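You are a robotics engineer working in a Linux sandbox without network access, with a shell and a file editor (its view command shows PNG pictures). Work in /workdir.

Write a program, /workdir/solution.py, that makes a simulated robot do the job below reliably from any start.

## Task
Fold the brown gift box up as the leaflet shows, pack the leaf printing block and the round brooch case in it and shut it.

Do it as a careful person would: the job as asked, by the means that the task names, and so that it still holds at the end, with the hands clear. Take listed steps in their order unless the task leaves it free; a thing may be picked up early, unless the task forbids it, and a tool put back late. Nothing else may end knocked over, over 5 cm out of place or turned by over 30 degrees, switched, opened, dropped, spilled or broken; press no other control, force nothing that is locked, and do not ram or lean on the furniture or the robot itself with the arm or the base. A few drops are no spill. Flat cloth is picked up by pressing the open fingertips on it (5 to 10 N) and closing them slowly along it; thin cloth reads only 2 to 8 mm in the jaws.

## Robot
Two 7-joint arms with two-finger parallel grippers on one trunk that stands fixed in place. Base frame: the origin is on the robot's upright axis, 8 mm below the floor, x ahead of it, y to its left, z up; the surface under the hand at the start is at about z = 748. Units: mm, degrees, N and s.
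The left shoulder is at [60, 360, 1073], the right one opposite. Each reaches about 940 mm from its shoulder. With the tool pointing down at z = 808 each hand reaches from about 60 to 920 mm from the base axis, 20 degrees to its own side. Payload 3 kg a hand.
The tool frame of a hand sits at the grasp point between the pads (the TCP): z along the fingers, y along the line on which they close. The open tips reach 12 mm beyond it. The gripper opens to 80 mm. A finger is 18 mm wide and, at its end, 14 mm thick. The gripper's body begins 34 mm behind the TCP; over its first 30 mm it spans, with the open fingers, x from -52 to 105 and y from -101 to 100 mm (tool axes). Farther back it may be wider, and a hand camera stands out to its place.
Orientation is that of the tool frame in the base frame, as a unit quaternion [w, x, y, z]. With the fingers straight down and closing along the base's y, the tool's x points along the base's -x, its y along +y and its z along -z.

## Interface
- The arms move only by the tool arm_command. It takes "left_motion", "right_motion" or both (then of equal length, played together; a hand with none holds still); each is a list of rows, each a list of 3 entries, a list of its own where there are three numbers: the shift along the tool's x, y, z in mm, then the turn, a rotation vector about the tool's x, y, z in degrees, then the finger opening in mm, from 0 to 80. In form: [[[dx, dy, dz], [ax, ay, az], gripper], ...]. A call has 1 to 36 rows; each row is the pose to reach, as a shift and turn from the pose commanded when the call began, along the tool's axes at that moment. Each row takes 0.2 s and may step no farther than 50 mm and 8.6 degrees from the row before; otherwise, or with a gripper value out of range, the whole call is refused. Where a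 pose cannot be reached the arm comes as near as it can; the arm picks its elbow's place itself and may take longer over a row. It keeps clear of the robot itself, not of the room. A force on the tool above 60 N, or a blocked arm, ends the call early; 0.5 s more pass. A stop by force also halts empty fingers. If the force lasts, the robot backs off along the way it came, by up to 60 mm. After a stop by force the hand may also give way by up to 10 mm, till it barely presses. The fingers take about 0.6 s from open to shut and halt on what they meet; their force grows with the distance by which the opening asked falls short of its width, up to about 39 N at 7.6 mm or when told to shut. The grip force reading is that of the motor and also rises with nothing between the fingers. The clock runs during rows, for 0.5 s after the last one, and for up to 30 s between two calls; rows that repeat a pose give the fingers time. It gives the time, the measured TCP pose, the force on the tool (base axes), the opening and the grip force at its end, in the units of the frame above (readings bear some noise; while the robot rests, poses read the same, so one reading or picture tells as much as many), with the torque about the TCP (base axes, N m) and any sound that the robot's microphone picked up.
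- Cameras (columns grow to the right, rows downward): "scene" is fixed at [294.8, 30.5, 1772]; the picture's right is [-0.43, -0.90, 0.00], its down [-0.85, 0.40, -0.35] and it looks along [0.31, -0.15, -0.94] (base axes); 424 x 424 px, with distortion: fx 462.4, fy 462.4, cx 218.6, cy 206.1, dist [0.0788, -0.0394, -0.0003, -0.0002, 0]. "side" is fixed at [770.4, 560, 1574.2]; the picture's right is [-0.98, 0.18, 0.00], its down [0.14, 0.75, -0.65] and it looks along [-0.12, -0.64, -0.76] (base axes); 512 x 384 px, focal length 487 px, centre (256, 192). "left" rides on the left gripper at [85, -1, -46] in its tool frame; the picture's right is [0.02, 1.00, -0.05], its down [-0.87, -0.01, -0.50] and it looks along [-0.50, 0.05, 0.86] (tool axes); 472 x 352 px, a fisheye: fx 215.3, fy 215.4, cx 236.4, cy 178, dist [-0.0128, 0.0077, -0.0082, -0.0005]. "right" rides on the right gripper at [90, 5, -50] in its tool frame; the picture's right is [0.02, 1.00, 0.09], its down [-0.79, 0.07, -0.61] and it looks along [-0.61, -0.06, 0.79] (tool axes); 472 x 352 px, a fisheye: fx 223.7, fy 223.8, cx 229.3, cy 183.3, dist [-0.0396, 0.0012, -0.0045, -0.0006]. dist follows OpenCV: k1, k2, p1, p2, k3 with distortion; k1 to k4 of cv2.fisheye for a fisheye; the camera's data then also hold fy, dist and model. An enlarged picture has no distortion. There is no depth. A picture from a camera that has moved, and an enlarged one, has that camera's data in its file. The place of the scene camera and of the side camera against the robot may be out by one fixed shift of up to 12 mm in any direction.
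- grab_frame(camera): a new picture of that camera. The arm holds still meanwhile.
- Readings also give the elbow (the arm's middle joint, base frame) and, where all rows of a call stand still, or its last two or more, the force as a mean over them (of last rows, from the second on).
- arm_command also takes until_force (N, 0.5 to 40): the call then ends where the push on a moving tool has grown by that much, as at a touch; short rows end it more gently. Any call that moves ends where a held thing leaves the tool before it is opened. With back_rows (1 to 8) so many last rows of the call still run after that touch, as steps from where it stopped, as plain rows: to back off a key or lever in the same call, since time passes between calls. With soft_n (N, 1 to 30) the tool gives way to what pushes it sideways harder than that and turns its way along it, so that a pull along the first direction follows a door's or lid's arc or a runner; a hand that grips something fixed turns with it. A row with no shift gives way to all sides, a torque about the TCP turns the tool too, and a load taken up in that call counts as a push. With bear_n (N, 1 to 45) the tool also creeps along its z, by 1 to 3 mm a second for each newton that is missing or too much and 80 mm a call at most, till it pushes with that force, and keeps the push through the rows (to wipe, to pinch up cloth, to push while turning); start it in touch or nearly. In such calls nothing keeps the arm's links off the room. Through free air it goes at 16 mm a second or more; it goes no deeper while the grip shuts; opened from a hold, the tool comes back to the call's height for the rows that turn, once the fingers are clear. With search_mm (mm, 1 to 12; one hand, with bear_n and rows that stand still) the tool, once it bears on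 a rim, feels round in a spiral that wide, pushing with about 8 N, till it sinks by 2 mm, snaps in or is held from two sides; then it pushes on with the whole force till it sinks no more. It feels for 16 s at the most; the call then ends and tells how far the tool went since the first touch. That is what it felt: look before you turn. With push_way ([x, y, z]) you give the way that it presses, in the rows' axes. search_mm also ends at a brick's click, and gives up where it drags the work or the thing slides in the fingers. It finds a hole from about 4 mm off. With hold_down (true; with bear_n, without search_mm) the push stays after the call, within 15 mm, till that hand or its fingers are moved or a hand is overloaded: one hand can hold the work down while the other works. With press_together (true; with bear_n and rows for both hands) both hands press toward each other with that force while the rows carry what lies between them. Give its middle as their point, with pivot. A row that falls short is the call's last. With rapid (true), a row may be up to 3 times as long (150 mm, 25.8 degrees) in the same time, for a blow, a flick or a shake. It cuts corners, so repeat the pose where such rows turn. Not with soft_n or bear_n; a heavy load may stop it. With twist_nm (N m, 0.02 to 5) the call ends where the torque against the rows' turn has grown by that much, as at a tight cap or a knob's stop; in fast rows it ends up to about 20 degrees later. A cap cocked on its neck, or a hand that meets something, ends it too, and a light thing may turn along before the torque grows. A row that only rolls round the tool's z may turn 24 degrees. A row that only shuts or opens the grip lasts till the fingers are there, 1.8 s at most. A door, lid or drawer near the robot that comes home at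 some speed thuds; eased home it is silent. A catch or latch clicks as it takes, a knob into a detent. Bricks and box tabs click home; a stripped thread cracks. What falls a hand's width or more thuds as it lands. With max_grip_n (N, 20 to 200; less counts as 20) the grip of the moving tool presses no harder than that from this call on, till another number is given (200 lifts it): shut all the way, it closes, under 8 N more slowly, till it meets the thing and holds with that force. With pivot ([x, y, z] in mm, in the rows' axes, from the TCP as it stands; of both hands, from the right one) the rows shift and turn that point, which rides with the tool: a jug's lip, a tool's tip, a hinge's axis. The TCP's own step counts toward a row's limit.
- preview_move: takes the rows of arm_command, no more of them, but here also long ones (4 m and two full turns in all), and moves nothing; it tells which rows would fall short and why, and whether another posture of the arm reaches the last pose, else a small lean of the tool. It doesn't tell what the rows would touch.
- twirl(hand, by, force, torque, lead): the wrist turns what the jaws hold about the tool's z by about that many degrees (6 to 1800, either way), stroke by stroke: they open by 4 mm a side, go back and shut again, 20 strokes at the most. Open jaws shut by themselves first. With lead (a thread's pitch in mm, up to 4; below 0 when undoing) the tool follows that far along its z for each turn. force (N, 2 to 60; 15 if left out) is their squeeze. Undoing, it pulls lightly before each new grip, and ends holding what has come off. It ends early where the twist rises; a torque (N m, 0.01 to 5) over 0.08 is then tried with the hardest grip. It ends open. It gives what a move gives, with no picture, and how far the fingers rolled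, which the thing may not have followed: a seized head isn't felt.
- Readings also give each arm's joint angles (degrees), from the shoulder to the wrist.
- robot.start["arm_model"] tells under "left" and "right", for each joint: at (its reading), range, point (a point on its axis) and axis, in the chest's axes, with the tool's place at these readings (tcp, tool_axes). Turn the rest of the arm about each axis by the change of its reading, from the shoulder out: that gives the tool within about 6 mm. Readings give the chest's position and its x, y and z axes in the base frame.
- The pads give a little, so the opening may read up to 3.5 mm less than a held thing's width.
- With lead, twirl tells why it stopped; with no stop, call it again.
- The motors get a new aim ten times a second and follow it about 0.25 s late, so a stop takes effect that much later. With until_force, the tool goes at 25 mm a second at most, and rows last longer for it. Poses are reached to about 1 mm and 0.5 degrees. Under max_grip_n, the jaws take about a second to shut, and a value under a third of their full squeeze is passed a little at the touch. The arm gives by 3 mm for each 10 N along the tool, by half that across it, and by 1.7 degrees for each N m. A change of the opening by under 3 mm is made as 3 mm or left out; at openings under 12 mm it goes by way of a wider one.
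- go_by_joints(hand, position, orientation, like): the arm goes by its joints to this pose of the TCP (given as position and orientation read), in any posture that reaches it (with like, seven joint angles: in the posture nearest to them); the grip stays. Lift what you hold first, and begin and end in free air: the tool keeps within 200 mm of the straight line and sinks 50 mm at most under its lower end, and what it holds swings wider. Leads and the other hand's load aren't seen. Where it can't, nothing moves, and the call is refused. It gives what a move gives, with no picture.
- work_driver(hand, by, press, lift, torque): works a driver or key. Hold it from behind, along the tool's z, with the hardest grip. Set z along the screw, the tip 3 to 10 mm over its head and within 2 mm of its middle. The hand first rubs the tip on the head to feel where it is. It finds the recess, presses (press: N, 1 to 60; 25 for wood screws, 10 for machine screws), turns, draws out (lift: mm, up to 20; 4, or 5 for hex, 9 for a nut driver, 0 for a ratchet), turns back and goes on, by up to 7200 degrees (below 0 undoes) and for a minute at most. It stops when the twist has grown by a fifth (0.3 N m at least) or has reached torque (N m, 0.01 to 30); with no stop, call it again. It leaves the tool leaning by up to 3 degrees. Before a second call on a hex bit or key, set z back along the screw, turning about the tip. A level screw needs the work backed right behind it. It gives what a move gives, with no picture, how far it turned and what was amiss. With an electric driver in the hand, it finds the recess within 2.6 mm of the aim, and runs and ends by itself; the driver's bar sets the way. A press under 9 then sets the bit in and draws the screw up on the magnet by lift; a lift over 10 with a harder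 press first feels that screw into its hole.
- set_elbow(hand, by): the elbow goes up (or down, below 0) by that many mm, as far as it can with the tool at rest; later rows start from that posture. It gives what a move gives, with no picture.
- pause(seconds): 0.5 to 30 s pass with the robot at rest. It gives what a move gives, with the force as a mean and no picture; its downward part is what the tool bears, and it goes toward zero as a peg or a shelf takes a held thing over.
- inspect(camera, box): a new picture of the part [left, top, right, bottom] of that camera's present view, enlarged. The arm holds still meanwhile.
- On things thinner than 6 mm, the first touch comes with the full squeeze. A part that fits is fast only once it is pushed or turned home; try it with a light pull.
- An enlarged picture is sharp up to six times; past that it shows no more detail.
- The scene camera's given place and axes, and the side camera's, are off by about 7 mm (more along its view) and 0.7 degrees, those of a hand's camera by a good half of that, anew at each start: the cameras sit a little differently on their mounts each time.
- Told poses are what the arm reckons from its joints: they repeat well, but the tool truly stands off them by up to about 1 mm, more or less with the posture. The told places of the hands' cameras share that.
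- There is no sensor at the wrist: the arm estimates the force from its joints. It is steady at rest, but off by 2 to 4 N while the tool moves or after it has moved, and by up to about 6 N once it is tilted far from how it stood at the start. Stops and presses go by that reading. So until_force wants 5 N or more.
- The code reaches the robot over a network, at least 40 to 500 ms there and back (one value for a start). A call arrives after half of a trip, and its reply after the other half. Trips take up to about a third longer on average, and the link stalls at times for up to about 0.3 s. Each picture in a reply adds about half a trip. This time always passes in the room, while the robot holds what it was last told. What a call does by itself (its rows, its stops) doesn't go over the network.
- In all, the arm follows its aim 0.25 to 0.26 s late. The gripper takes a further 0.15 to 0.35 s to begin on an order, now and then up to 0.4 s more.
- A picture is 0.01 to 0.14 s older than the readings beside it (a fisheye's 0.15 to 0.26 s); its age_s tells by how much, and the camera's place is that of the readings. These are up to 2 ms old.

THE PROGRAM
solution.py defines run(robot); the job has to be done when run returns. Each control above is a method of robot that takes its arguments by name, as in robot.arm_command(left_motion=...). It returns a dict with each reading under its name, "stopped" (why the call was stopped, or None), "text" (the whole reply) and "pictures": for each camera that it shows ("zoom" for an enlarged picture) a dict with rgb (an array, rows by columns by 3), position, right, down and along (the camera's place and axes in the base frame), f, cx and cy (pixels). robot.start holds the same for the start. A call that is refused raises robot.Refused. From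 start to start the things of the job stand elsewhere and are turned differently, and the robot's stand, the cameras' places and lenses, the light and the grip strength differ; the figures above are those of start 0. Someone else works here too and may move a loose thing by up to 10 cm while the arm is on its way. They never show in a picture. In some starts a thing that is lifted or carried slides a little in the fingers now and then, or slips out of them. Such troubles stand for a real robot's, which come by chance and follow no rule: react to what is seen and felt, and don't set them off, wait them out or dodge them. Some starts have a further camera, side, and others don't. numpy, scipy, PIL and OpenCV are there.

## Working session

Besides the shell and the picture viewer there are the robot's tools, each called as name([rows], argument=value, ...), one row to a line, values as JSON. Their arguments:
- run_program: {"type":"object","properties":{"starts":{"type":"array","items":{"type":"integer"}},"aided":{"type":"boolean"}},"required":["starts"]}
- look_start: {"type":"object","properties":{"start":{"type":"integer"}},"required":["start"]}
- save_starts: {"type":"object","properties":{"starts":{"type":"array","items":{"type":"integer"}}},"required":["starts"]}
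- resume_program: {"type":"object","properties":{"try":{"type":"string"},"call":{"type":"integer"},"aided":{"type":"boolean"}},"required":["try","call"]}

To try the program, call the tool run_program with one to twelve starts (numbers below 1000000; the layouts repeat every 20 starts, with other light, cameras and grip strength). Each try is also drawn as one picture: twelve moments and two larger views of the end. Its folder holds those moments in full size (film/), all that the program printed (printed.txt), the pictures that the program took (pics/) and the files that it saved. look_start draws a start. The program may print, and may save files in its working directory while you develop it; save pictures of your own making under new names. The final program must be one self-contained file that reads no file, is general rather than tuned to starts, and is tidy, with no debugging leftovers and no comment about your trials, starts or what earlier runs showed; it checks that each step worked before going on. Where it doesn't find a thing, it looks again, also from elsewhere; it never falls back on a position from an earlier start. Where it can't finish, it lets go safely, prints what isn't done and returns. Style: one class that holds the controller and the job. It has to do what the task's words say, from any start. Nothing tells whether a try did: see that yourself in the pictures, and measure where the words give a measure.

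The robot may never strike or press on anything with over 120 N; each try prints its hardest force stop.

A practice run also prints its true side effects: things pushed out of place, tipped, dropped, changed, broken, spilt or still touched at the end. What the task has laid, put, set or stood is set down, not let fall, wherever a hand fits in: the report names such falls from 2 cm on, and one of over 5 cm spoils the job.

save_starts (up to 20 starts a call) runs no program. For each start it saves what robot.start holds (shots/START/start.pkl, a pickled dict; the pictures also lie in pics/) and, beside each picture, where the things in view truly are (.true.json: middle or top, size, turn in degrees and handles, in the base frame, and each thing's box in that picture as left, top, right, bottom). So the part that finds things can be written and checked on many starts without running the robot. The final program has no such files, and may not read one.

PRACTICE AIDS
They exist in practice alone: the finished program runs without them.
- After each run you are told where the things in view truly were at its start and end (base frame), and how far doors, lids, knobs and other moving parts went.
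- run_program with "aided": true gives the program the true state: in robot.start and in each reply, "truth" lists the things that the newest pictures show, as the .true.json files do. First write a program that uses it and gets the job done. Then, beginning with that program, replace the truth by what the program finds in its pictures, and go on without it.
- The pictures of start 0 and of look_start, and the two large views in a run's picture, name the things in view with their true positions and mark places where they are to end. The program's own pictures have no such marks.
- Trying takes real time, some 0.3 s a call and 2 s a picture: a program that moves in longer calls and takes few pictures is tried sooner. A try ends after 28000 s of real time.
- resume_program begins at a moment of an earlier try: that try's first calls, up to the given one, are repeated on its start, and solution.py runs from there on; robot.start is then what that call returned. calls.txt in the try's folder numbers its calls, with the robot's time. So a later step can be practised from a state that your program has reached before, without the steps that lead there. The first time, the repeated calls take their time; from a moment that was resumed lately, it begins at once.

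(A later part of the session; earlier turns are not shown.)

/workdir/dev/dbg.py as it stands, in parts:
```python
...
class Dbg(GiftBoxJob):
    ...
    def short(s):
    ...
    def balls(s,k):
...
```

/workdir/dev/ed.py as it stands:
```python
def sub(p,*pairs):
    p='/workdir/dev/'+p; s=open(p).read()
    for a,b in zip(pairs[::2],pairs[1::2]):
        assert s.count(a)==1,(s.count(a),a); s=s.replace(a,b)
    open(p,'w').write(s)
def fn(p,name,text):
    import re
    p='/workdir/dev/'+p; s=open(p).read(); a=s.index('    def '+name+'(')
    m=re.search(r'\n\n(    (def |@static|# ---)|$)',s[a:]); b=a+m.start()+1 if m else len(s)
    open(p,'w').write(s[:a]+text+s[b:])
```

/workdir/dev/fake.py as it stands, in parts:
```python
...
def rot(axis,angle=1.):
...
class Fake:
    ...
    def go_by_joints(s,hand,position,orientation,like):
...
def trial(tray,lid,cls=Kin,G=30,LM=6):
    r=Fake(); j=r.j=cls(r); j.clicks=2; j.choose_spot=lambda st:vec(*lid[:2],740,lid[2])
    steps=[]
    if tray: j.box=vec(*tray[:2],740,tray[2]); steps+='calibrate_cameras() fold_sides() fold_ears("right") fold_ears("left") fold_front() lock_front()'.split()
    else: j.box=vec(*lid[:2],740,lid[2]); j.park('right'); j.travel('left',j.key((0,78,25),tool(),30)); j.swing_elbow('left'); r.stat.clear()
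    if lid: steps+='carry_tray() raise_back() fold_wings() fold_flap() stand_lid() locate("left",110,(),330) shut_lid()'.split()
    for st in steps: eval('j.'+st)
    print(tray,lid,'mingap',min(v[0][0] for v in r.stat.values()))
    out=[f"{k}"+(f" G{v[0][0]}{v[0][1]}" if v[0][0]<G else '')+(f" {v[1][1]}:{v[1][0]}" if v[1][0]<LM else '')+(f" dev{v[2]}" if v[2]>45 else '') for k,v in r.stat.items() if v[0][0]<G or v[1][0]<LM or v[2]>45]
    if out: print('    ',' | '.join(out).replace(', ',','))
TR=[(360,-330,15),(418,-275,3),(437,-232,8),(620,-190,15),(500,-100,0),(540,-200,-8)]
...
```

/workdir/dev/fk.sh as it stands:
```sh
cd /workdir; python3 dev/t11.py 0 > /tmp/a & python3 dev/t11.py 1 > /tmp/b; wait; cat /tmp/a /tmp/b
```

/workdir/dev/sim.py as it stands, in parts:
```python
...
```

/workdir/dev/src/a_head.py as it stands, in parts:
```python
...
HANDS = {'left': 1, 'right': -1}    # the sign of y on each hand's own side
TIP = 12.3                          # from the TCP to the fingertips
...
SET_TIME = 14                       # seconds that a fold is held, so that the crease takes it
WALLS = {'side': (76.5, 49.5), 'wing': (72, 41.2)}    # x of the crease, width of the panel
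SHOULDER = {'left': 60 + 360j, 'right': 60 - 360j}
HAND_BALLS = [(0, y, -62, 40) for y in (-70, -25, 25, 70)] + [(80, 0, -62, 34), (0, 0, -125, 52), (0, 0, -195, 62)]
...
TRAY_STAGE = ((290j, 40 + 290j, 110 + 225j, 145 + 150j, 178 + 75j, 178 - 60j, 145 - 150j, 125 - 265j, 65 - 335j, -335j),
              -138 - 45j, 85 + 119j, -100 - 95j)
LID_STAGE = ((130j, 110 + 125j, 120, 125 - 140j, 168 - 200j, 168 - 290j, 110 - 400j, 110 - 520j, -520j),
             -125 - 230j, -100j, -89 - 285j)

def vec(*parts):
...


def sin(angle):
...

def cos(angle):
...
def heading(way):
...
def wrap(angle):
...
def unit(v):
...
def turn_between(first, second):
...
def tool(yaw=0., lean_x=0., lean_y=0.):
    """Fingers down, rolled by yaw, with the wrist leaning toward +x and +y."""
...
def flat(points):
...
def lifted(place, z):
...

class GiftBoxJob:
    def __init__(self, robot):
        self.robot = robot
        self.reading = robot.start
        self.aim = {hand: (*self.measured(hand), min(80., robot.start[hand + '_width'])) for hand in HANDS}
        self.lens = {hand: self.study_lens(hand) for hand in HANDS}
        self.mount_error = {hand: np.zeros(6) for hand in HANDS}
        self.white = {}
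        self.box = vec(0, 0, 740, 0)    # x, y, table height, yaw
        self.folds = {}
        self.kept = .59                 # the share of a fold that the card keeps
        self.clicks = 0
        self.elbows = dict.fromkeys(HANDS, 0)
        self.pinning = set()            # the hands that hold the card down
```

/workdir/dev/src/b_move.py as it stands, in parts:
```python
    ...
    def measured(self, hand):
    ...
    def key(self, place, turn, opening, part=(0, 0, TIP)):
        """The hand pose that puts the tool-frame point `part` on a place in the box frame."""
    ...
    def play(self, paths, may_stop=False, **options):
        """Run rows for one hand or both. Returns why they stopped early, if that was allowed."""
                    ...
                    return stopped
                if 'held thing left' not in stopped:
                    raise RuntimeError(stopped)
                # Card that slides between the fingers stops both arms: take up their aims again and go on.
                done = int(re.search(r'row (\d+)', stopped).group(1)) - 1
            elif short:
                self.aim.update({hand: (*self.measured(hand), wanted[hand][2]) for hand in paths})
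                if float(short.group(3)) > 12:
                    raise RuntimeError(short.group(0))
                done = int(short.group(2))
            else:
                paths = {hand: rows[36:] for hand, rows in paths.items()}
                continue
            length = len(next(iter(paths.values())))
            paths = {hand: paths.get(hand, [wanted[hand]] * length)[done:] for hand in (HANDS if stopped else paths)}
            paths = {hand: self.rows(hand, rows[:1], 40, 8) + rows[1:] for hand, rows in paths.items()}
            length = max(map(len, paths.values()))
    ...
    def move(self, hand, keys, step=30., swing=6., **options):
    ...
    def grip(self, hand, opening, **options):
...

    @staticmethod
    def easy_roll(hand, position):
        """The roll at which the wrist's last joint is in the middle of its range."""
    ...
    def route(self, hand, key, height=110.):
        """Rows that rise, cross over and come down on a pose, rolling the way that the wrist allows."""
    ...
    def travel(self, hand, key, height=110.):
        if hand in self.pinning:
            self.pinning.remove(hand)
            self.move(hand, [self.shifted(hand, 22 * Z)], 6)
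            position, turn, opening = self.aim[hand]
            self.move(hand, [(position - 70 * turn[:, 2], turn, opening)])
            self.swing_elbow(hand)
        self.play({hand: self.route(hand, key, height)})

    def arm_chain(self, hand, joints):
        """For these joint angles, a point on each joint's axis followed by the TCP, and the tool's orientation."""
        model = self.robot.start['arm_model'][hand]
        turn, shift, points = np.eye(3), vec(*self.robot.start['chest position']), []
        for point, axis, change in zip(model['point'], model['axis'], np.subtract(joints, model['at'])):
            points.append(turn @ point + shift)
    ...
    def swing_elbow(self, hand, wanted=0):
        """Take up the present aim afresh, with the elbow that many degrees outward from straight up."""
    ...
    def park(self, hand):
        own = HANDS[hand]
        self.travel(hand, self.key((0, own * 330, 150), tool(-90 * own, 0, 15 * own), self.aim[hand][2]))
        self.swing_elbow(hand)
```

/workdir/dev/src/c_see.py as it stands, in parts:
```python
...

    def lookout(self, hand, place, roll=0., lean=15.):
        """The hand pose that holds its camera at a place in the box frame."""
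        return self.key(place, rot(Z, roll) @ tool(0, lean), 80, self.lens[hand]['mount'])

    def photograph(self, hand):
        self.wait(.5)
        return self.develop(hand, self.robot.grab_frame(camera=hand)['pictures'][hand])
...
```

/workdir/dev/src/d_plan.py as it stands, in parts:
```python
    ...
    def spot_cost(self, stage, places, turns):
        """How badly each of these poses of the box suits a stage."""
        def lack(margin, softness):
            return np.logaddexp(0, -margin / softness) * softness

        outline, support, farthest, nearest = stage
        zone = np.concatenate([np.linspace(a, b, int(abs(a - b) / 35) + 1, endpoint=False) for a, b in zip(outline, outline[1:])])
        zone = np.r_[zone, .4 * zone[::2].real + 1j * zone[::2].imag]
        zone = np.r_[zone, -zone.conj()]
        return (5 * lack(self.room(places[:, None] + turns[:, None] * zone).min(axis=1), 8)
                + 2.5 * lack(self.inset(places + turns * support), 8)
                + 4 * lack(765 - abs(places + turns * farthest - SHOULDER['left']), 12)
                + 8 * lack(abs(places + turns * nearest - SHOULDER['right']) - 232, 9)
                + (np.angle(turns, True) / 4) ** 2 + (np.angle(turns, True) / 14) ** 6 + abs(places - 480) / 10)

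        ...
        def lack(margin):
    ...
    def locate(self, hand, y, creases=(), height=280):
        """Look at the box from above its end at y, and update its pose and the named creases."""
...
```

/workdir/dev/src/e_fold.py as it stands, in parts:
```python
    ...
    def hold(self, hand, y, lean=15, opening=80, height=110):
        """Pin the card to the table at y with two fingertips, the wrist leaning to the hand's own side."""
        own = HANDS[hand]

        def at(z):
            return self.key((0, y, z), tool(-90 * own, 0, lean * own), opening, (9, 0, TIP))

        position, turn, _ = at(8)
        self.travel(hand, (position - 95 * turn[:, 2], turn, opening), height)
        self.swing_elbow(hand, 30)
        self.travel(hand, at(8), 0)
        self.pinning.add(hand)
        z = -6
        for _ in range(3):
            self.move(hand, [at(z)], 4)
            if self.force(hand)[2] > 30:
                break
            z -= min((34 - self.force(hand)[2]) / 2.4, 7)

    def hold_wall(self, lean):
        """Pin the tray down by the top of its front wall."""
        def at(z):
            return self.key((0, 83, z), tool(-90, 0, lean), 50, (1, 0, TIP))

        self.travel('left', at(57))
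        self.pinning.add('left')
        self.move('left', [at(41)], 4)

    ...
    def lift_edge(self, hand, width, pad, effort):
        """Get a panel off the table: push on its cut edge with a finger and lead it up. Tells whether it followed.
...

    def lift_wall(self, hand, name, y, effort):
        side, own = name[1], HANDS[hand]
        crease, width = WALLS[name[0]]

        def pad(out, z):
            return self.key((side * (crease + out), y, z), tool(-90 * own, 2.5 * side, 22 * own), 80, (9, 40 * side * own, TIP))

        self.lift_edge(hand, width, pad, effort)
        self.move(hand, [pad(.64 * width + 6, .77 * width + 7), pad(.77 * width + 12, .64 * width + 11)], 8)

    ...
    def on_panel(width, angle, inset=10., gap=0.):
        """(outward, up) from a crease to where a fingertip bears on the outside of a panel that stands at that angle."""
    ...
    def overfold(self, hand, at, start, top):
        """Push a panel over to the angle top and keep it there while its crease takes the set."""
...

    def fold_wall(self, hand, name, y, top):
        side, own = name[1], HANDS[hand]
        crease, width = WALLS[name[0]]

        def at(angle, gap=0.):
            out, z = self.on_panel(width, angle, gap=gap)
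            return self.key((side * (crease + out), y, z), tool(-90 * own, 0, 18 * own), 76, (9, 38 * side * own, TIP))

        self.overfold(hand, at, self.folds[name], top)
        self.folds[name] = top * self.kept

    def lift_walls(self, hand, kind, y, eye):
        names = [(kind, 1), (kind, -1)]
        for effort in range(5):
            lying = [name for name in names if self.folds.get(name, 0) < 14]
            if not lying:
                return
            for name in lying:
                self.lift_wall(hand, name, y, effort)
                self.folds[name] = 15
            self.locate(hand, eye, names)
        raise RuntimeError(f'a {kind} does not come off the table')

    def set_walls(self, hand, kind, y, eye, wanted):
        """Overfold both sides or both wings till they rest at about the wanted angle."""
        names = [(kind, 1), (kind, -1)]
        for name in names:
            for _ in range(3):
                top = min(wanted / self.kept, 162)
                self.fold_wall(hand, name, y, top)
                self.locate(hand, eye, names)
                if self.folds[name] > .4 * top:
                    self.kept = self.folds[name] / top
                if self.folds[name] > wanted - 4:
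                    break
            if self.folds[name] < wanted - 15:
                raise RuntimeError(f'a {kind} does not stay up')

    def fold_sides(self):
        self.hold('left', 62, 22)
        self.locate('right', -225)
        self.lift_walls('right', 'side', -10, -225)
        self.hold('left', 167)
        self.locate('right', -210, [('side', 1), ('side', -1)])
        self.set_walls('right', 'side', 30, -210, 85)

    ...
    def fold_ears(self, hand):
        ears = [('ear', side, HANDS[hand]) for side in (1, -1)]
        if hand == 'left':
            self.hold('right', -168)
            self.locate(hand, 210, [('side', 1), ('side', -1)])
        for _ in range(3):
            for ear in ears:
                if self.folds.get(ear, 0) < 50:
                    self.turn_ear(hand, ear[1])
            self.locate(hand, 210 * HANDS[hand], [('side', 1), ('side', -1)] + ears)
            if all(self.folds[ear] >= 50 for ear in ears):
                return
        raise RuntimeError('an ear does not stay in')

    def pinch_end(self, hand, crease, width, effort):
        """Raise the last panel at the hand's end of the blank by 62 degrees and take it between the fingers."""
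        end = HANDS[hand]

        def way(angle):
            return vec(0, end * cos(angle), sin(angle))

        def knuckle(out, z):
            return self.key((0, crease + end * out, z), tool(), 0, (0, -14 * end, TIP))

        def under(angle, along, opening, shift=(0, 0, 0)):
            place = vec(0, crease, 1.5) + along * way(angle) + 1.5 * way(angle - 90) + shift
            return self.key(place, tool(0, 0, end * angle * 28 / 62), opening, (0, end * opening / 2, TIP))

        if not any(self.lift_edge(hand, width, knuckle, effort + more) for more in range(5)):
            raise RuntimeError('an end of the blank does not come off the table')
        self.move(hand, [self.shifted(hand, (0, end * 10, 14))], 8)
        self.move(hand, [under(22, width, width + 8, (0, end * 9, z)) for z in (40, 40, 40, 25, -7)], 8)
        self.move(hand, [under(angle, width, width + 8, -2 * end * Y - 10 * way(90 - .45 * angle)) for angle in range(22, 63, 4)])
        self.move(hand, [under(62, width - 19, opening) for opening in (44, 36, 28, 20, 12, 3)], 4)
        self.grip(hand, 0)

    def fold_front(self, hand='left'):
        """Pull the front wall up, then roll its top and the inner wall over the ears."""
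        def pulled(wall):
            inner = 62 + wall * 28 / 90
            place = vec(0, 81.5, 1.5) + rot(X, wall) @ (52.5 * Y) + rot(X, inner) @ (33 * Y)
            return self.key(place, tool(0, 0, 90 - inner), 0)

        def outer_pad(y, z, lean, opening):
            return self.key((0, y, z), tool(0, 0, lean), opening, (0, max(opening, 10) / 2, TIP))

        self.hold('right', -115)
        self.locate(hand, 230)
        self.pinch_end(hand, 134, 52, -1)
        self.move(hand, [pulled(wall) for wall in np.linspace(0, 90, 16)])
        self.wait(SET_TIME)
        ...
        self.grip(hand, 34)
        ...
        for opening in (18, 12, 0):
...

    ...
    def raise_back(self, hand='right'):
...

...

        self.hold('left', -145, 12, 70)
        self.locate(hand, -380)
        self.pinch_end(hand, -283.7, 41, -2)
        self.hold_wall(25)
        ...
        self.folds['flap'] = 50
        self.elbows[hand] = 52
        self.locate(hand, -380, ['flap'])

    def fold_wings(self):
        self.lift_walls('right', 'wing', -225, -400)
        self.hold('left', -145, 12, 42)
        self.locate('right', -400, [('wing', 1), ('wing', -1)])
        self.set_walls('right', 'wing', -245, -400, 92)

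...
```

```bash
cd /workdir && python3 - <<'E'
exec(open('/workdir/dev/ed.py').read())
sub('src/b_move.py',"""turn, opening)])
            self.swing_elbow(hand)
""","""turn, opening)])
""")
fn('src/c_see.py','lookout','''    def lookout(self, hand, place, roll=0., lean=15.):
        """The hand pose that holds its camera at a place in the box frame, or as near it as is easy for the arm."""
        position, turn, opening = self.key(place, rot(Z, roll) @ tool(0, lean), 80, self.lens[hand]['mount'])
        out = flat(position - 210 * turn[:, 2]) - SHOULDER[hand]
        return position + lifted(out * (np.clip(abs(out), 300, 755) / abs(out) - 1), 0), turn, opening
''')
sub('src/e_fold.py',"""        self.elbows[hand] = 52
""","","""        self.hold('left', -145, 12, 70)
""","""        self.elbows[hand] = 52
        self.swing_elbow(hand, 52)
        self.hold('left', -145, 12, 70)
""")
sub('fake.py',"if v[1][0]<LM else '')","if v[1][0]<LM-12*('r4' in v[1]) else '')","or v[1][0]<LM or","or v[1][0]<LM-12*('r4' in v[1]) or","' | '.join(out).replace(', ',',')","' | '.join(out).replace(', ',',')[:600]")
E
sh dev/fk.sh
```

```text
(360, -330, 15) (380, -130, 15) mingap 45
     stand_lid/hold_wall l6:4 | locate/travel l6:-37 | locate/swing_elbow l7:-40 | shut_lid/hold_wall/travel l7:-40 | shut_lid/roll_lid/hold_wall l5:-5 | shut_lid/roll_lid l5:-7 | shut_lid/park/travel l7:-40 | shut_lid/locate/travel l7:-40
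(437, -232, 8) (430, 20, 0) mingap 36
     locate/swing_elbow dev93
(500, -100, 0) (495, -28, 0) mingap 34
(418, -275, 3) (420, -100, 4) mingap 39
(620, -190, 15) (610, -50, 10) mingap 35
(540, -200, -8) (576, -27, 4) mingap 25
     fold_sides/lift_edge/travel G26(0,0) | fold_sides/lift_wall/lift_edge G25(0,0)
```

```bash
cd /workdir && cat > dev/t12.py <<'E'
exec(open('/workdir/dev/fake.py').read())
class K(Kin):
    last=None
    def take(s,r):
        super().take(r); q=np.round(r['left_joint angles']).astype(int).tolist()
        if q!=s.last: print(s.robot.where,q,round(Dbg.balls(s,'left')[2])); s.last=q
trial(None,(380,-130,15),K)
E
python3 dev/t12.py
```

```text
park/travel [1, -8, 4, 130, 1, 57, 4] -1
travel/ [37, 28, 15, 133, -20, 21, 83] 7
swing_elbow/ [54, 27, 0, 133, 0, 20, 69] 0
raise_back/hold/travel [44, 41, 18, 98, -15, 32, -7] 12
raise_back/hold/swing_elbow [24, 49, 41, 96, -42, 39, 8] 30
raise_back/hold/travel [31, 61, 35, 86, -46, 35, 10] 31
raise_back/hold [31, 63, 34, 85, -47, 34, 10] 31
raise_back/hold_wall/travel [30, 60, 36, 87, -46, 35, 10] 31
raise_back/hold_wall/travel [25, 51, 40, 94, -43, 38, 9] 30
raise_back/hold_wall/travel [35, 26, 5, 142, -55, -15, 20] 2
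raise_back/hold_wall [41, 29, 0, 141, -51, -18, 18] 0
raise_back/ [0, 25, 46, 138, -48, 5, 13] 18
raise_back/hold/travel [-7, 23, 55, 139, -44, 8, 9] 19
raise_back/hold/travel [-42, 22, 90, 145, -35, 16, 1] 22
raise_back/hold/travel [22, 51, 44, 96, -46, 40, 10] 33
raise_back/hold/travel [29, 63, 38, 86, -50, 36, 11] 34
raise_back/hold [29, 64, 37, 85, -51, 36, 11] 34
fold_wings/hold/travel [28, 62, 38, 87, -50, 37, 11] 34
fold_wings/hold/travel [23, 53, 43, 94, -47, 40, 11] 33
fold_wings/hold/travel [22, 51, 44, 96, -46, 40, 10] 33
fold_wings/hold/travel [29, 63, 38, 86, -50, 36, 11] 34
fold_wings/hold [29, 64, 37, 85, -51, 36, 11] 34
stand_lid/hold_wall/travel [28, 62, 38, 87, -50, 37, 11] 34
stand_lid/hold_wall/travel [23, 53, 43, 94, -47, 40, 11] 33
stand_lid/hold_wall/travel [49, 28, -9, 143, -51, -27, 19] -5
stand_lid/hold_wall [51, 31, -11, 143, -48, -29, 17] -6
locate/travel [48, 27, -9, 143, -52, -26, 20] -4
locate/travel [35, 15, -1, 147, -75, -20, 37] 0
locate/travel [79, 39, -39, 76, -153, -70, 143] -24
locate/swing_elbow [68, 35, -21, 75, -165, -68, 151] -12
locate/swing_elbow [55, 34, 0, 74, -178, -67, 159] 0
shut_lid/hold_wall/travel [-9, 42, 50, 129, -168, 8, 117] 32
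shut_lid/roll_lid/hold_wall [-8, 45, 49, 128, -169, 9, 117] 33
shut_lid/roll_lid [-17, 39, 56, 134, -170, 7, 119] 31
shut_lid/roll_lid [-7, 40, 50, 127, -166, 6, 118] 30
shut_lid/roll_lid [-8, 42, 50, 128, -167, 7, 118] 31
shut_lid/roll_lid [-15, 40, 54, 133, -170, 8, 118] 32
shut_lid/locate/travel [54, 30, 0, 81, -178, -64, 159] 0
shut_lid/park/travel [24, 0, -3, 149, -157, -30, 107] 0
None (380, -130, 15) mingap 45
     stand_lid/hold_wall l6:4 | locate/travel l6:-37 | locate/swing_elbow l7:-40 | shut_lid/hold_wall/travel l7:-40 | shut_lid/roll_lid/hold_wall l5:-5 | shut_lid/roll_lid l5:-7 | shut_lid/park/travel l7:-40 | shut_lid/locate/travel l7:-40
```

```bash
cd /workdir && python3 - <<'E'
exec(open('/workdir/dev/ed.py').read())
fn('src/b_move.py','swing_elbow','''    def elbow_swing(self, hand, joints):
        """By how many degrees these joint angles swing the elbow outward from straight up."""
        points, _ = self.arm_chain(hand, joints)
        along, upper = unit(points[5] - points[0]), points[3] - points[0]
        aside = unit(np.cross(Z, along))
        return HANDS[hand] * heading((upper @ np.cross(along, aside), upper @ aside))

    def take_posture(self, hand, key, swing):
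        """Go by the joints to a pose, with the elbow swung outward by that angle."""
        def misses(joints):
            points, reached = self.arm_chain(hand, joints)
            return np.r_[points[7] - position, 3 * turn_between(reached, turn),
                         self.elbow_swing(hand, joints) - swing, (joints - near) / 50]

        position, turn, _ = key
        near = vec(*self.reading[hand + '_joint angles'])
        if swing == 0:
            out = flat(position - 210 * turn[:, 2]) - SHOULDER[hand]
            roll = wrap(heading(-turn[:, 0]) - self.easy_roll(hand, position))
            near = vec(-HANDS[hand] * np.angle(out, True), (abs(out) - 430) / 5.5, 0, 130, 0, 50, HANDS[hand] * roll - 45)
        self.take(self.robot.go_by_joints(hand=hand, position=position.tolist(), like=least_squares(misses, near).x.tolist(),
                                          orientation=np.roll(Rotation.from_matrix(turn).as_quat(), 1).tolist()))
        if self.reading['stopped']:
            self.aim = {each: (*self.measured(each), self.aim[each][2]) for each in HANDS}
            raise RuntimeError(self.reading['stopped'])
        self.aim[hand] = position, turn, self.aim[hand][2]

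    def swing_elbow(self, hand, wanted=0):
        """Bring the elbow, which drifts as the hand moves about, to an angle. Swung out, the forearms clear each other."""
        now = self.elbow_swing(hand, self.reading[hand + '_joint angles'])
        for swing in np.linspace(wanted, now, int(abs(wanted - now) / 15 + .75), endpoint=False)[::-1]:
            self.take_posture(hand, self.aim[hand], swing)
''')
sub('src/b_move.py',"""        self.play({hand: self.route(hand, key, height)})
""","""        try:
            self.play({hand: self.route(hand, key, height)})
        except OutOfReach:
            self.take_posture(hand, self.lookout(hand, (60, 330 * HANDS[hand], 330), -60 * HANDS[hand], 0), 0)
            self.swing_elbow(hand, self.elbows[hand])
            self.play({hand: self.route(hand, key, height)})
""","raise RuntimeError(short.group(0))","raise OutOfReach(short.group(0))",
"""        self.travel(hand, self.key((0, own * 330, 150), tool(-90 * own, 0, 15 * own), self.aim[hand][2]))
""","""        self.travel(hand, self.lookout(hand, (0, own * 400, 260), -90 * own, 0))
""")
sub('src/a_head.py',"class GiftBoxJob:","class OutOfReach(RuntimeError):\n    pass\n\n\nclass GiftBoxJob:")
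sub('src/e_fold.py',"""        position, turn, _ = at(8)
        self.travel(hand, (position - 95 * turn[:, 2], turn, opening), height)
        self.swing_elbow(hand, 30)
        self.travel(hand, at(8), 0)
""","""        self.travel(hand, self.key((0, y + 25 * own, 115), tool(-90 * own, 0, 8 * own), opening), height)
        self.swing_elbow(hand, 34)
        self.travel(hand, at(8))
""","""        self.travel('left', at(57))
""","""        self.travel('left', self.key((0, 110, 130), tool(-90), 50))
        self.swing_elbow('left', 45)
        self.travel('left', at(57))
""")
fn('src/e_fold.py','lift_edge','''    def lift_edge(self, hand, name, effort):
        """Get a panel off the table: push on its cut edge with a finger and lead it up."""
        def pad(out, z):
            if name in ENDS:
                return self.key((0, way * (crease + out), z), tool(), 0, (0, -14 * way, TIP))
            return self.key((way * (crease + out), y, z), tool(90, 2.5 * way, -22), 80, (9, -40 * way, TIP))

        def at(angle, push, dz=0.):
            return pad((width - push) * cos(angle) + .9 * sin(angle), 1.5 + (width - push) * sin(angle) - .9 * cos(angle) + dz)

        if name in ENDS:
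            way, (crease, width), sink, lag = HANDS[hand], ENDS[name], -.5, 4.2
        else:
            way, (crease, width, y, _), sink, lag = name[1], WALLS[name[0]], -1.5 - .6 * name[1], 5.3
        sink, lag = sink - effort / 2, lag + .7 * effort
        self.travel(hand, at(0, -7, 4))
        self.move(hand, [at(0, -7, sink), at(0, 5, sink)], 2.5)
        push = 5 + np.clip(1.3 * (lag - self.lag(hand, at(0, 1)[0] - at(0, 0)[0])), -1, 7)
        self.move(hand, [at(0, push, sink)] * 2 + [at(angle, push + angle / 55) for angle in range(4, 61, 4)])
        self.move(hand, [pad(.64 * width + 6, .77 * width + 7), pad(.77 * width + 12, .64 * width + 11)], 8)
        self.folds[name] = 15
''')
s=open('dev/src/e_fold.py').read(); a=s.index("    def lift_wall(self"); b=s.index("    @staticmethod\n    def on_panel"); open('dev/src/e_fold.py','w').write(s[:a]+s[b:])
fn('src/e_fold.py','fold_wall','''    def fold_wall(self, name, top):
        def at(angle, gap=0.):
            out, z = self.on_panel(width, angle, gap=gap)
            return self.key((side * (crease + out), y, z), tool(90, 0, -18), 76, (9, -38 * side, TIP))

        side, (crease, width, _, y) = name[1], WALLS[name[0]]
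        self.overfold('right', at, self.folds[name], top)
        self.folds[name] = top * self.kept
''')
fn('src/e_fold.py','lift_walls','''    def lift_panels(self, hand, names, eye):
        """Lift panels till a look from above y = eye shows that they all stand off the table."""
        for effort in (0, 1, 2, 3, 4, 2, 3):
            for name in names:
                if self.folds.get(name, 0) < 13:
                    self.lift_edge(hand, name, effort)
                    self.locate(hand, eye, names)
            if all(self.folds[name] >= 13 for name in names):
                return
        raise RuntimeError('a panel does not come off the table')
''')
sub('src/e_fold.py',"def set_walls(self, hand, kind, y, eye, wanted):","def set_walls(self, names, eye, wanted):",
"""        names = [(kind, 1), (kind, -1)]
""","","""self.fold_wall(hand, name, y, top)
                self.locate(hand, eye, names)""","""self.fold_wall(name, top)
                self.locate('right', eye, names)""","f'a {kind} does not stay up'","f'a {name[0]} does not stay up'",
"self.lift_walls('right', 'side', -10, -225)","self.lift_panels('right', SIDES, -225)",
"self.locate('right', -210, [('side', 1), ('side', -1)])","self.locate('right', -210, SIDES)",
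"self.set_walls('right', 'side', 30, -210, 85)","self.set_walls(SIDES, -210, 85)",
"self.locate(hand, 210, [('side', 1), ('side', -1)])","self.locate(hand, 210, SIDES)",
"[('side', 1), ('side', -1)] + ears","SIDES + ears",
"self.lift_walls('right', 'wing', -225, -400)","self.lift_panels('right', WINGS, -400)",
"[('wing', 1), ('wing', -1)])","WINGS)","self.set_walls('right', 'wing', -245, -400, 92)","self.set_walls(WINGS, -400, 92)",
"""        self.locate(hand, 230)
        self.pinch_end(hand, 134, 52, -1)""","""        self.pinch_end(hand, 'inner')""",
"""        self.locate(hand, -380)
        self.pinch_end(hand, -283.7, 41, -2)""","""        self.pinch_end(hand, 'flap')""")
fn('src/e_fold.py','pinch_end','''    def pinch_end(self, hand, name):
        """Raise the last panel at the hand's end of the blank by 62 degrees and take it between the fingers."""
        def way(angle):
            return vec(0, end * cos(angle), sin(angle))

        def under(angle, along, opening, shift=(0, 0, 0)):
            place = vec(0, end * crease, 1.5) + along * way(angle) + 1.5 * way(angle - 90) + shift
            return self.key(place, tool(0, 0, end * angle * 28 / 62), opening, (0, end * opening / 2, TIP))

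        end, (crease, width) = HANDS[hand], ENDS[name]
        self.locate(hand, end * (crease + 115))
        self.lift_panels(hand, [name], end * (crease + 115))
        self.travel(hand, under(22, width, width + 8, (0, end * 9, -7)))
        self.move(hand, [under(angle, width, width + 8, -2 * end * Y - 10 * way(90 - .45 * angle)) for angle in range(22, 63, 4)])
        self.move(hand, [under(62, width - 19, opening) for opening in (44, 36, 28, 20, 12, 3)], 4)
        self.grip(hand, 0)
        if self.reading[hand + '_width'] < 1:
            raise RuntimeError('the end of the blank is not between the fingers')
''')
sub('src/a_head.py',"WALLS = {'side': (76.5, 49.5), 'wing': (72, 41.2)}    # x of the crease, width of the panel\n",
"""SIDES, WINGS = ([(kind, 1), (kind, -1)] for kind in ('side', 'wing'))

# How far a panel's crease is from the middle and how wide the panel is; for walls also the y to lift at and to push at.
ENDS = {'inner': (134, 52), 'flap': (283.7, 41)}
WALLS = {'side': (76.5, 49.5, -10, 30), 'wing': (72, 41.2, -220, -240)}
""")
sub('fake.py',"TR=[","TR=[(365,-420,11),(480,-330,-5),","LD=[","LD=[(400,-200,10),(380,-60,8),")
E
sh dev/fk.sh
```

```text
(365, -420, 11) (400, -200, 10) mingap 33
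     fold_ears/turn_ear l4:-4
(360, -330, 15) (380, -130, 15) mingap 41
     shut_lid/swing_elbow/take_posture l4:4 dev49 | shut_lid/park/travel l4:4
(437, -232, 8) (430, 20, 0) mingap 36
     carry_tray/swing_elbow/take_posture dev66 | locate/swing_elbow/take_posture dev86 | shut_lid/swing_elbow/take_posture dev99
(500, -100, 0) (495, -28, 0) mingap 36
     carry_tray/swing_elbow/take_posture dev63
(480, -330, -5) (380, -60, 8) mingap 34
     fold_ears/turn_ear l4:-13 | carry_tray/swing_elbow/take_posture dev49 | locate/swing_elbow/take_posture dev78 | shut_lid/swing_elbow/take_posture l4:3 dev93 | shut_lid/park/travel l4:3
(418, -275, 3) (420, -100, 4) mingap 38
(620, -190, 15) (610, -50, 10) mingap 35
(540, -200, -8) (576, -27, 4) mingap 34
     carry_tray/swing_elbow/take_posture dev62
```

```bash
cd /workdir && python3 - <<'E'
exec(open('/workdir/dev/ed.py').read())
sub('src/a_head.py',"85 + 119j","60 + 42j","-100j, -89","-120j, -89")
sub('src/d_plan.py',"4 * lack(765 - abs(places + turns * farthest - SHOULDER['left']), 12)","8 * lack(785 - abs(places + turns * farthest - SHOULDER['left']), 8)")
sub('src/c_see.py',"np.clip(abs(out), 300, 755)","np.clip(abs(out), 325, 755)")
sub('src/b_move.py',"self.lookout(hand, (60, 330 * HANDS[hand], 330), -60 * HANDS[hand], 0), 0)","self.parked(hand), 0)")
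fn('src/b_move.py','park','''    def parked(self, hand):
        return self.lookout(hand, (30, 400 * HANDS[hand], 340), -90 * HANDS[hand], 0)

    def park(self, hand):
        self.travel(hand, self.parked(hand))
        self.swing_elbow(hand)
''')
sub('fake.py',"(365,-420,11),(480,-330,-5)","(365,-385,11),(470,-300,-5)")
E
tail -5 dev/src/b_move.py | cat -A | tail -3; sh dev/fk.sh; cat dev/t2.py | head -30; python3 dev/t2.py 047
```

```text
        self.travel(hand, self.parked(hand))$
        self.swing_elbow(hand)$
$
(365, -385, 11) (400, -200, 10) mingap 33
     carry_tray/swing_elbow/take_posture dev51
(360, -330, 15) (380, -130, 15) mingap 41
     shut_lid/swing_elbow/take_posture dev49
(437, -232, 8) (430, 20, 0) mingap 36
     carry_tray/swing_elbow/take_posture dev76 | locate/swing_elbow/take_posture dev86 | shut_lid/swing_elbow/take_posture dev99
(500, -100, 0) (495, -28, 0) mingap 35
     carry_tray/swing_elbow/take_posture dev86
(470, -300, -5) (380, -60, 8) mingap 35
     carry_tray/swing_elbow/take_posture dev75 | locate/swing_elbow/take_posture dev78 | shut_lid/swing_elbow/take_posture dev93
(418, -275, 3) (420, -100, 4) mingap 38
(620, -190, 15) (610, -50, 10) mingap 35
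(540, -200, -8) (576, -27, 4) mingap 34
     carry_tray/swing_elbow/take_posture dev67
exec(open('/workdir/dev/off.py').read())
warnings.simplefilter('ignore')
def px(G,z): z=(np.asarray(z)-flat(G[0,0]))/3; return np.round(np.c_[z.imag,z.real]).astype('i4')
def onb(pose,z): return flat(pose)+np.exp(1j*np.radians(pose[3]))*np.asarray(z)
def draw(j,vs,extra=(),path=()):
    G=j.table_grid(3); im=np.nanmean([j.sample(v,'colour',G) for v in vs],axis=0); im=np.nan_to_num(im)[:,:,::-1].clip(0,255).astype('u1').copy()
    im[np.abs(j.room(flat(G)))<3.5]=(0,0,255); im[np.abs(j.inset(flat(G)))<2]=(0,255,0)
    for pose,col,z in extra:
        cv2.polylines(im,[px(G,onb(pose,flat(shape({})['floor'][0])))],True,col)
        cv2.polylines(im,[px(G,onb(pose,q)) for q in (np.array(z[0]),-np.conj(z[0]))],False,col)
    for pose,(e,w,o,sh,tu) in path:
        q=px(G,onb(pose,sh+tu*(e-9*w))); cv2.polylines(im,[q],False,(255,0,255),2); cv2.circle(im,tuple(map(int,q[0])),3,(255,0,255))
        cv2.polylines(im,[px(G,onb(pose,sh[-1]+tu[-1]*np.array([60+189j,125+130j,115-260j,56-324j,-56-324j,-115-260j,-125+130j,-60+189j])))],True,(0,255,255))
    return im[20:280,30:470]
ims=[]
for d in runs(*sys.argv[1:]):
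    D,j=load(d); vs=[j.develop(w['hand'],w['pic']) for w in D['views'][:4]]
    j.search_box(vs[1]); j.fit(vs,reaches=(16,8,4),height_known=False,calibrate=True); j.map_table(vs); t=time.time()
    a=j.choose_spot(TRAY_STAGE); b=j.choose_spot(LID_STAGE); path=[]
    cost=lambda st,p: round(j.spot_cost(st,np.array([flat(p)]),np.exp(1j*np.radians(p[3:])))[0])
    while len(path)<9 and (p:=j.plan_push(a)) is not None:
        path.append((j.box.copy(),p)); z=onb(j.box,p[3][-1]); j.box=vec(z.real,z.imag,j.box[2],j.box[3]+np.angle(p[4][-1],True))
    print(d[-8:],a.round()[[0,1,3]],cost(TRAY_STAGE,a),'got',j.box.round()[[0,1,3]],cost(TRAY_STAGE,j.box),len(path),'lid',b.round()[[0,1,3]],cost(LID_STAGE,b),f'{time.time()-t:.0f}s')
    ims.append(draw(j,vs,[(j.box,(255,0,0),TRAY_STAGE),(b,(0,128,0),LID_STAGE)],path))
tile(ims,min(4,len(ims)))
_start24 [ 443. -235.    0.] 25 got [ 435. -236.    8.] 31 0 lid [443. -74.   0.] 10 1s
_start26 [ 611. -165.   15.] 53 got [ 610. -173.   17.] 54 3 lid [555. -46.  15.] 31 2s
_start27 [ 443. -270.    3.] 30 got [ 443. -285.    1.] 31 2 lid [ 457. -130.    0.] 14 2s
_start31 [ 443. -277.    0.] 30 got [ 419. -278.    4.] 32 2 lid [ 450. -116.    0.] 13 2s
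_start33 [ 345. -375.   15.] 72 got [ 355. -371.   11.] 80 1 lid [ 352. -207.    3.] 35 1s
_start38 [ 597. -151.    6.] 25 got [ 594. -155.    2.] 27 0 lid [576. -32.   3.] 12 1s
```

View /workdir/v/m.png

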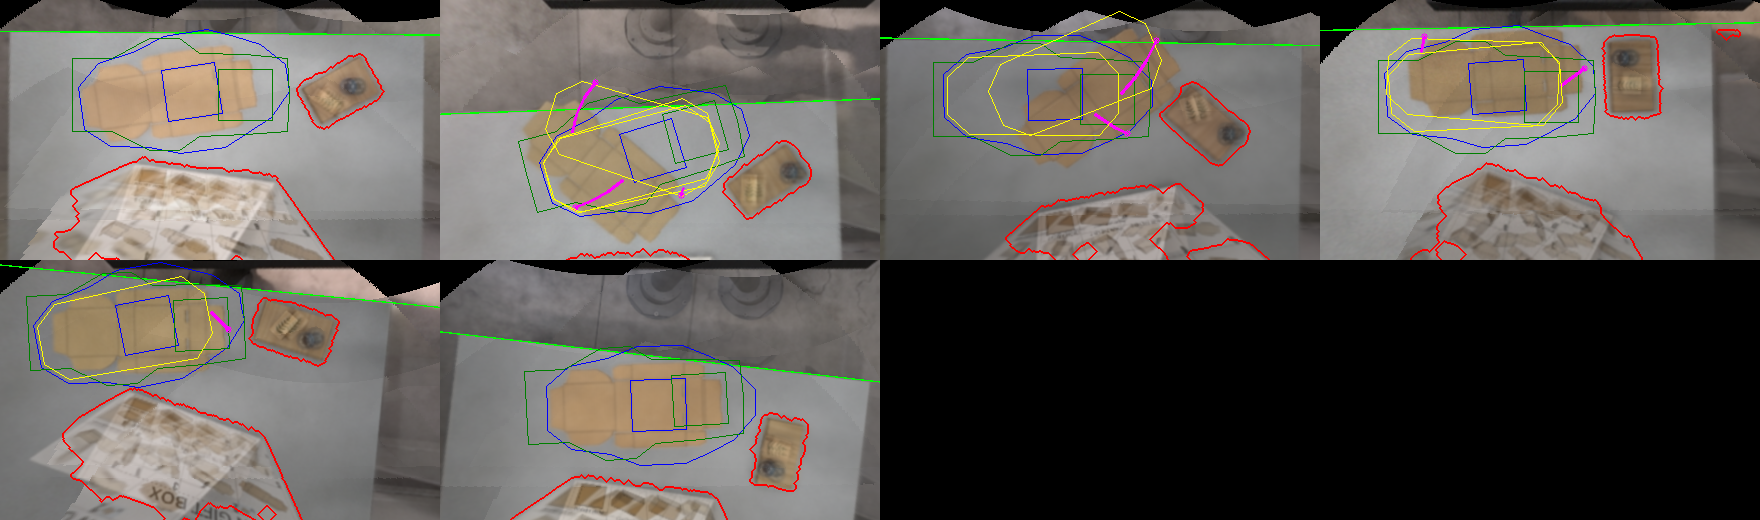

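```bash
cd /workdir && wc -l dev/src/*.py && cat dev/m2.py && cat dev/mk.sh
```

```text
  188 dev/src/a_head.py
  192 dev/src/b_move.py
  211 dev/src/c_see.py
  190 dev/src/d_plan.py
  317 dev/src/e_fold.py
   95 dev/src/f_pack.py
 1193 total
RESUME=None
FROM='survey'; TO=None
def main(j):
    steps='survey() feel_table() push_blank() calibrate_cameras() fold_sides() fold_ears("right") fold_ears("left") fold_front() lock_front() carry_tray() raise_back() fold_wings() fold_flap() stand_lid() pack_goods() shut_lid()'.split()
    a=[s.startswith(FROM) for s in steps].index(True)
    for s in steps[a:]:
        if TO and s.startswith(TO): return
        j.log('STEP',s); eval('j.'+s)
    print('DONE')
#!/bin/sh
# mk.sh [RUNDIR CALL FROM [TO]]
cd /workdir; cat dev/src/*.py dev/dbg.py dev/m2.py > solution.py
[ -n "$2" ] && echo "RESUME=('$1',$2); FROM='$3'; TO='$4'" >> solution.py
python3 -m py_compile solution.py
```

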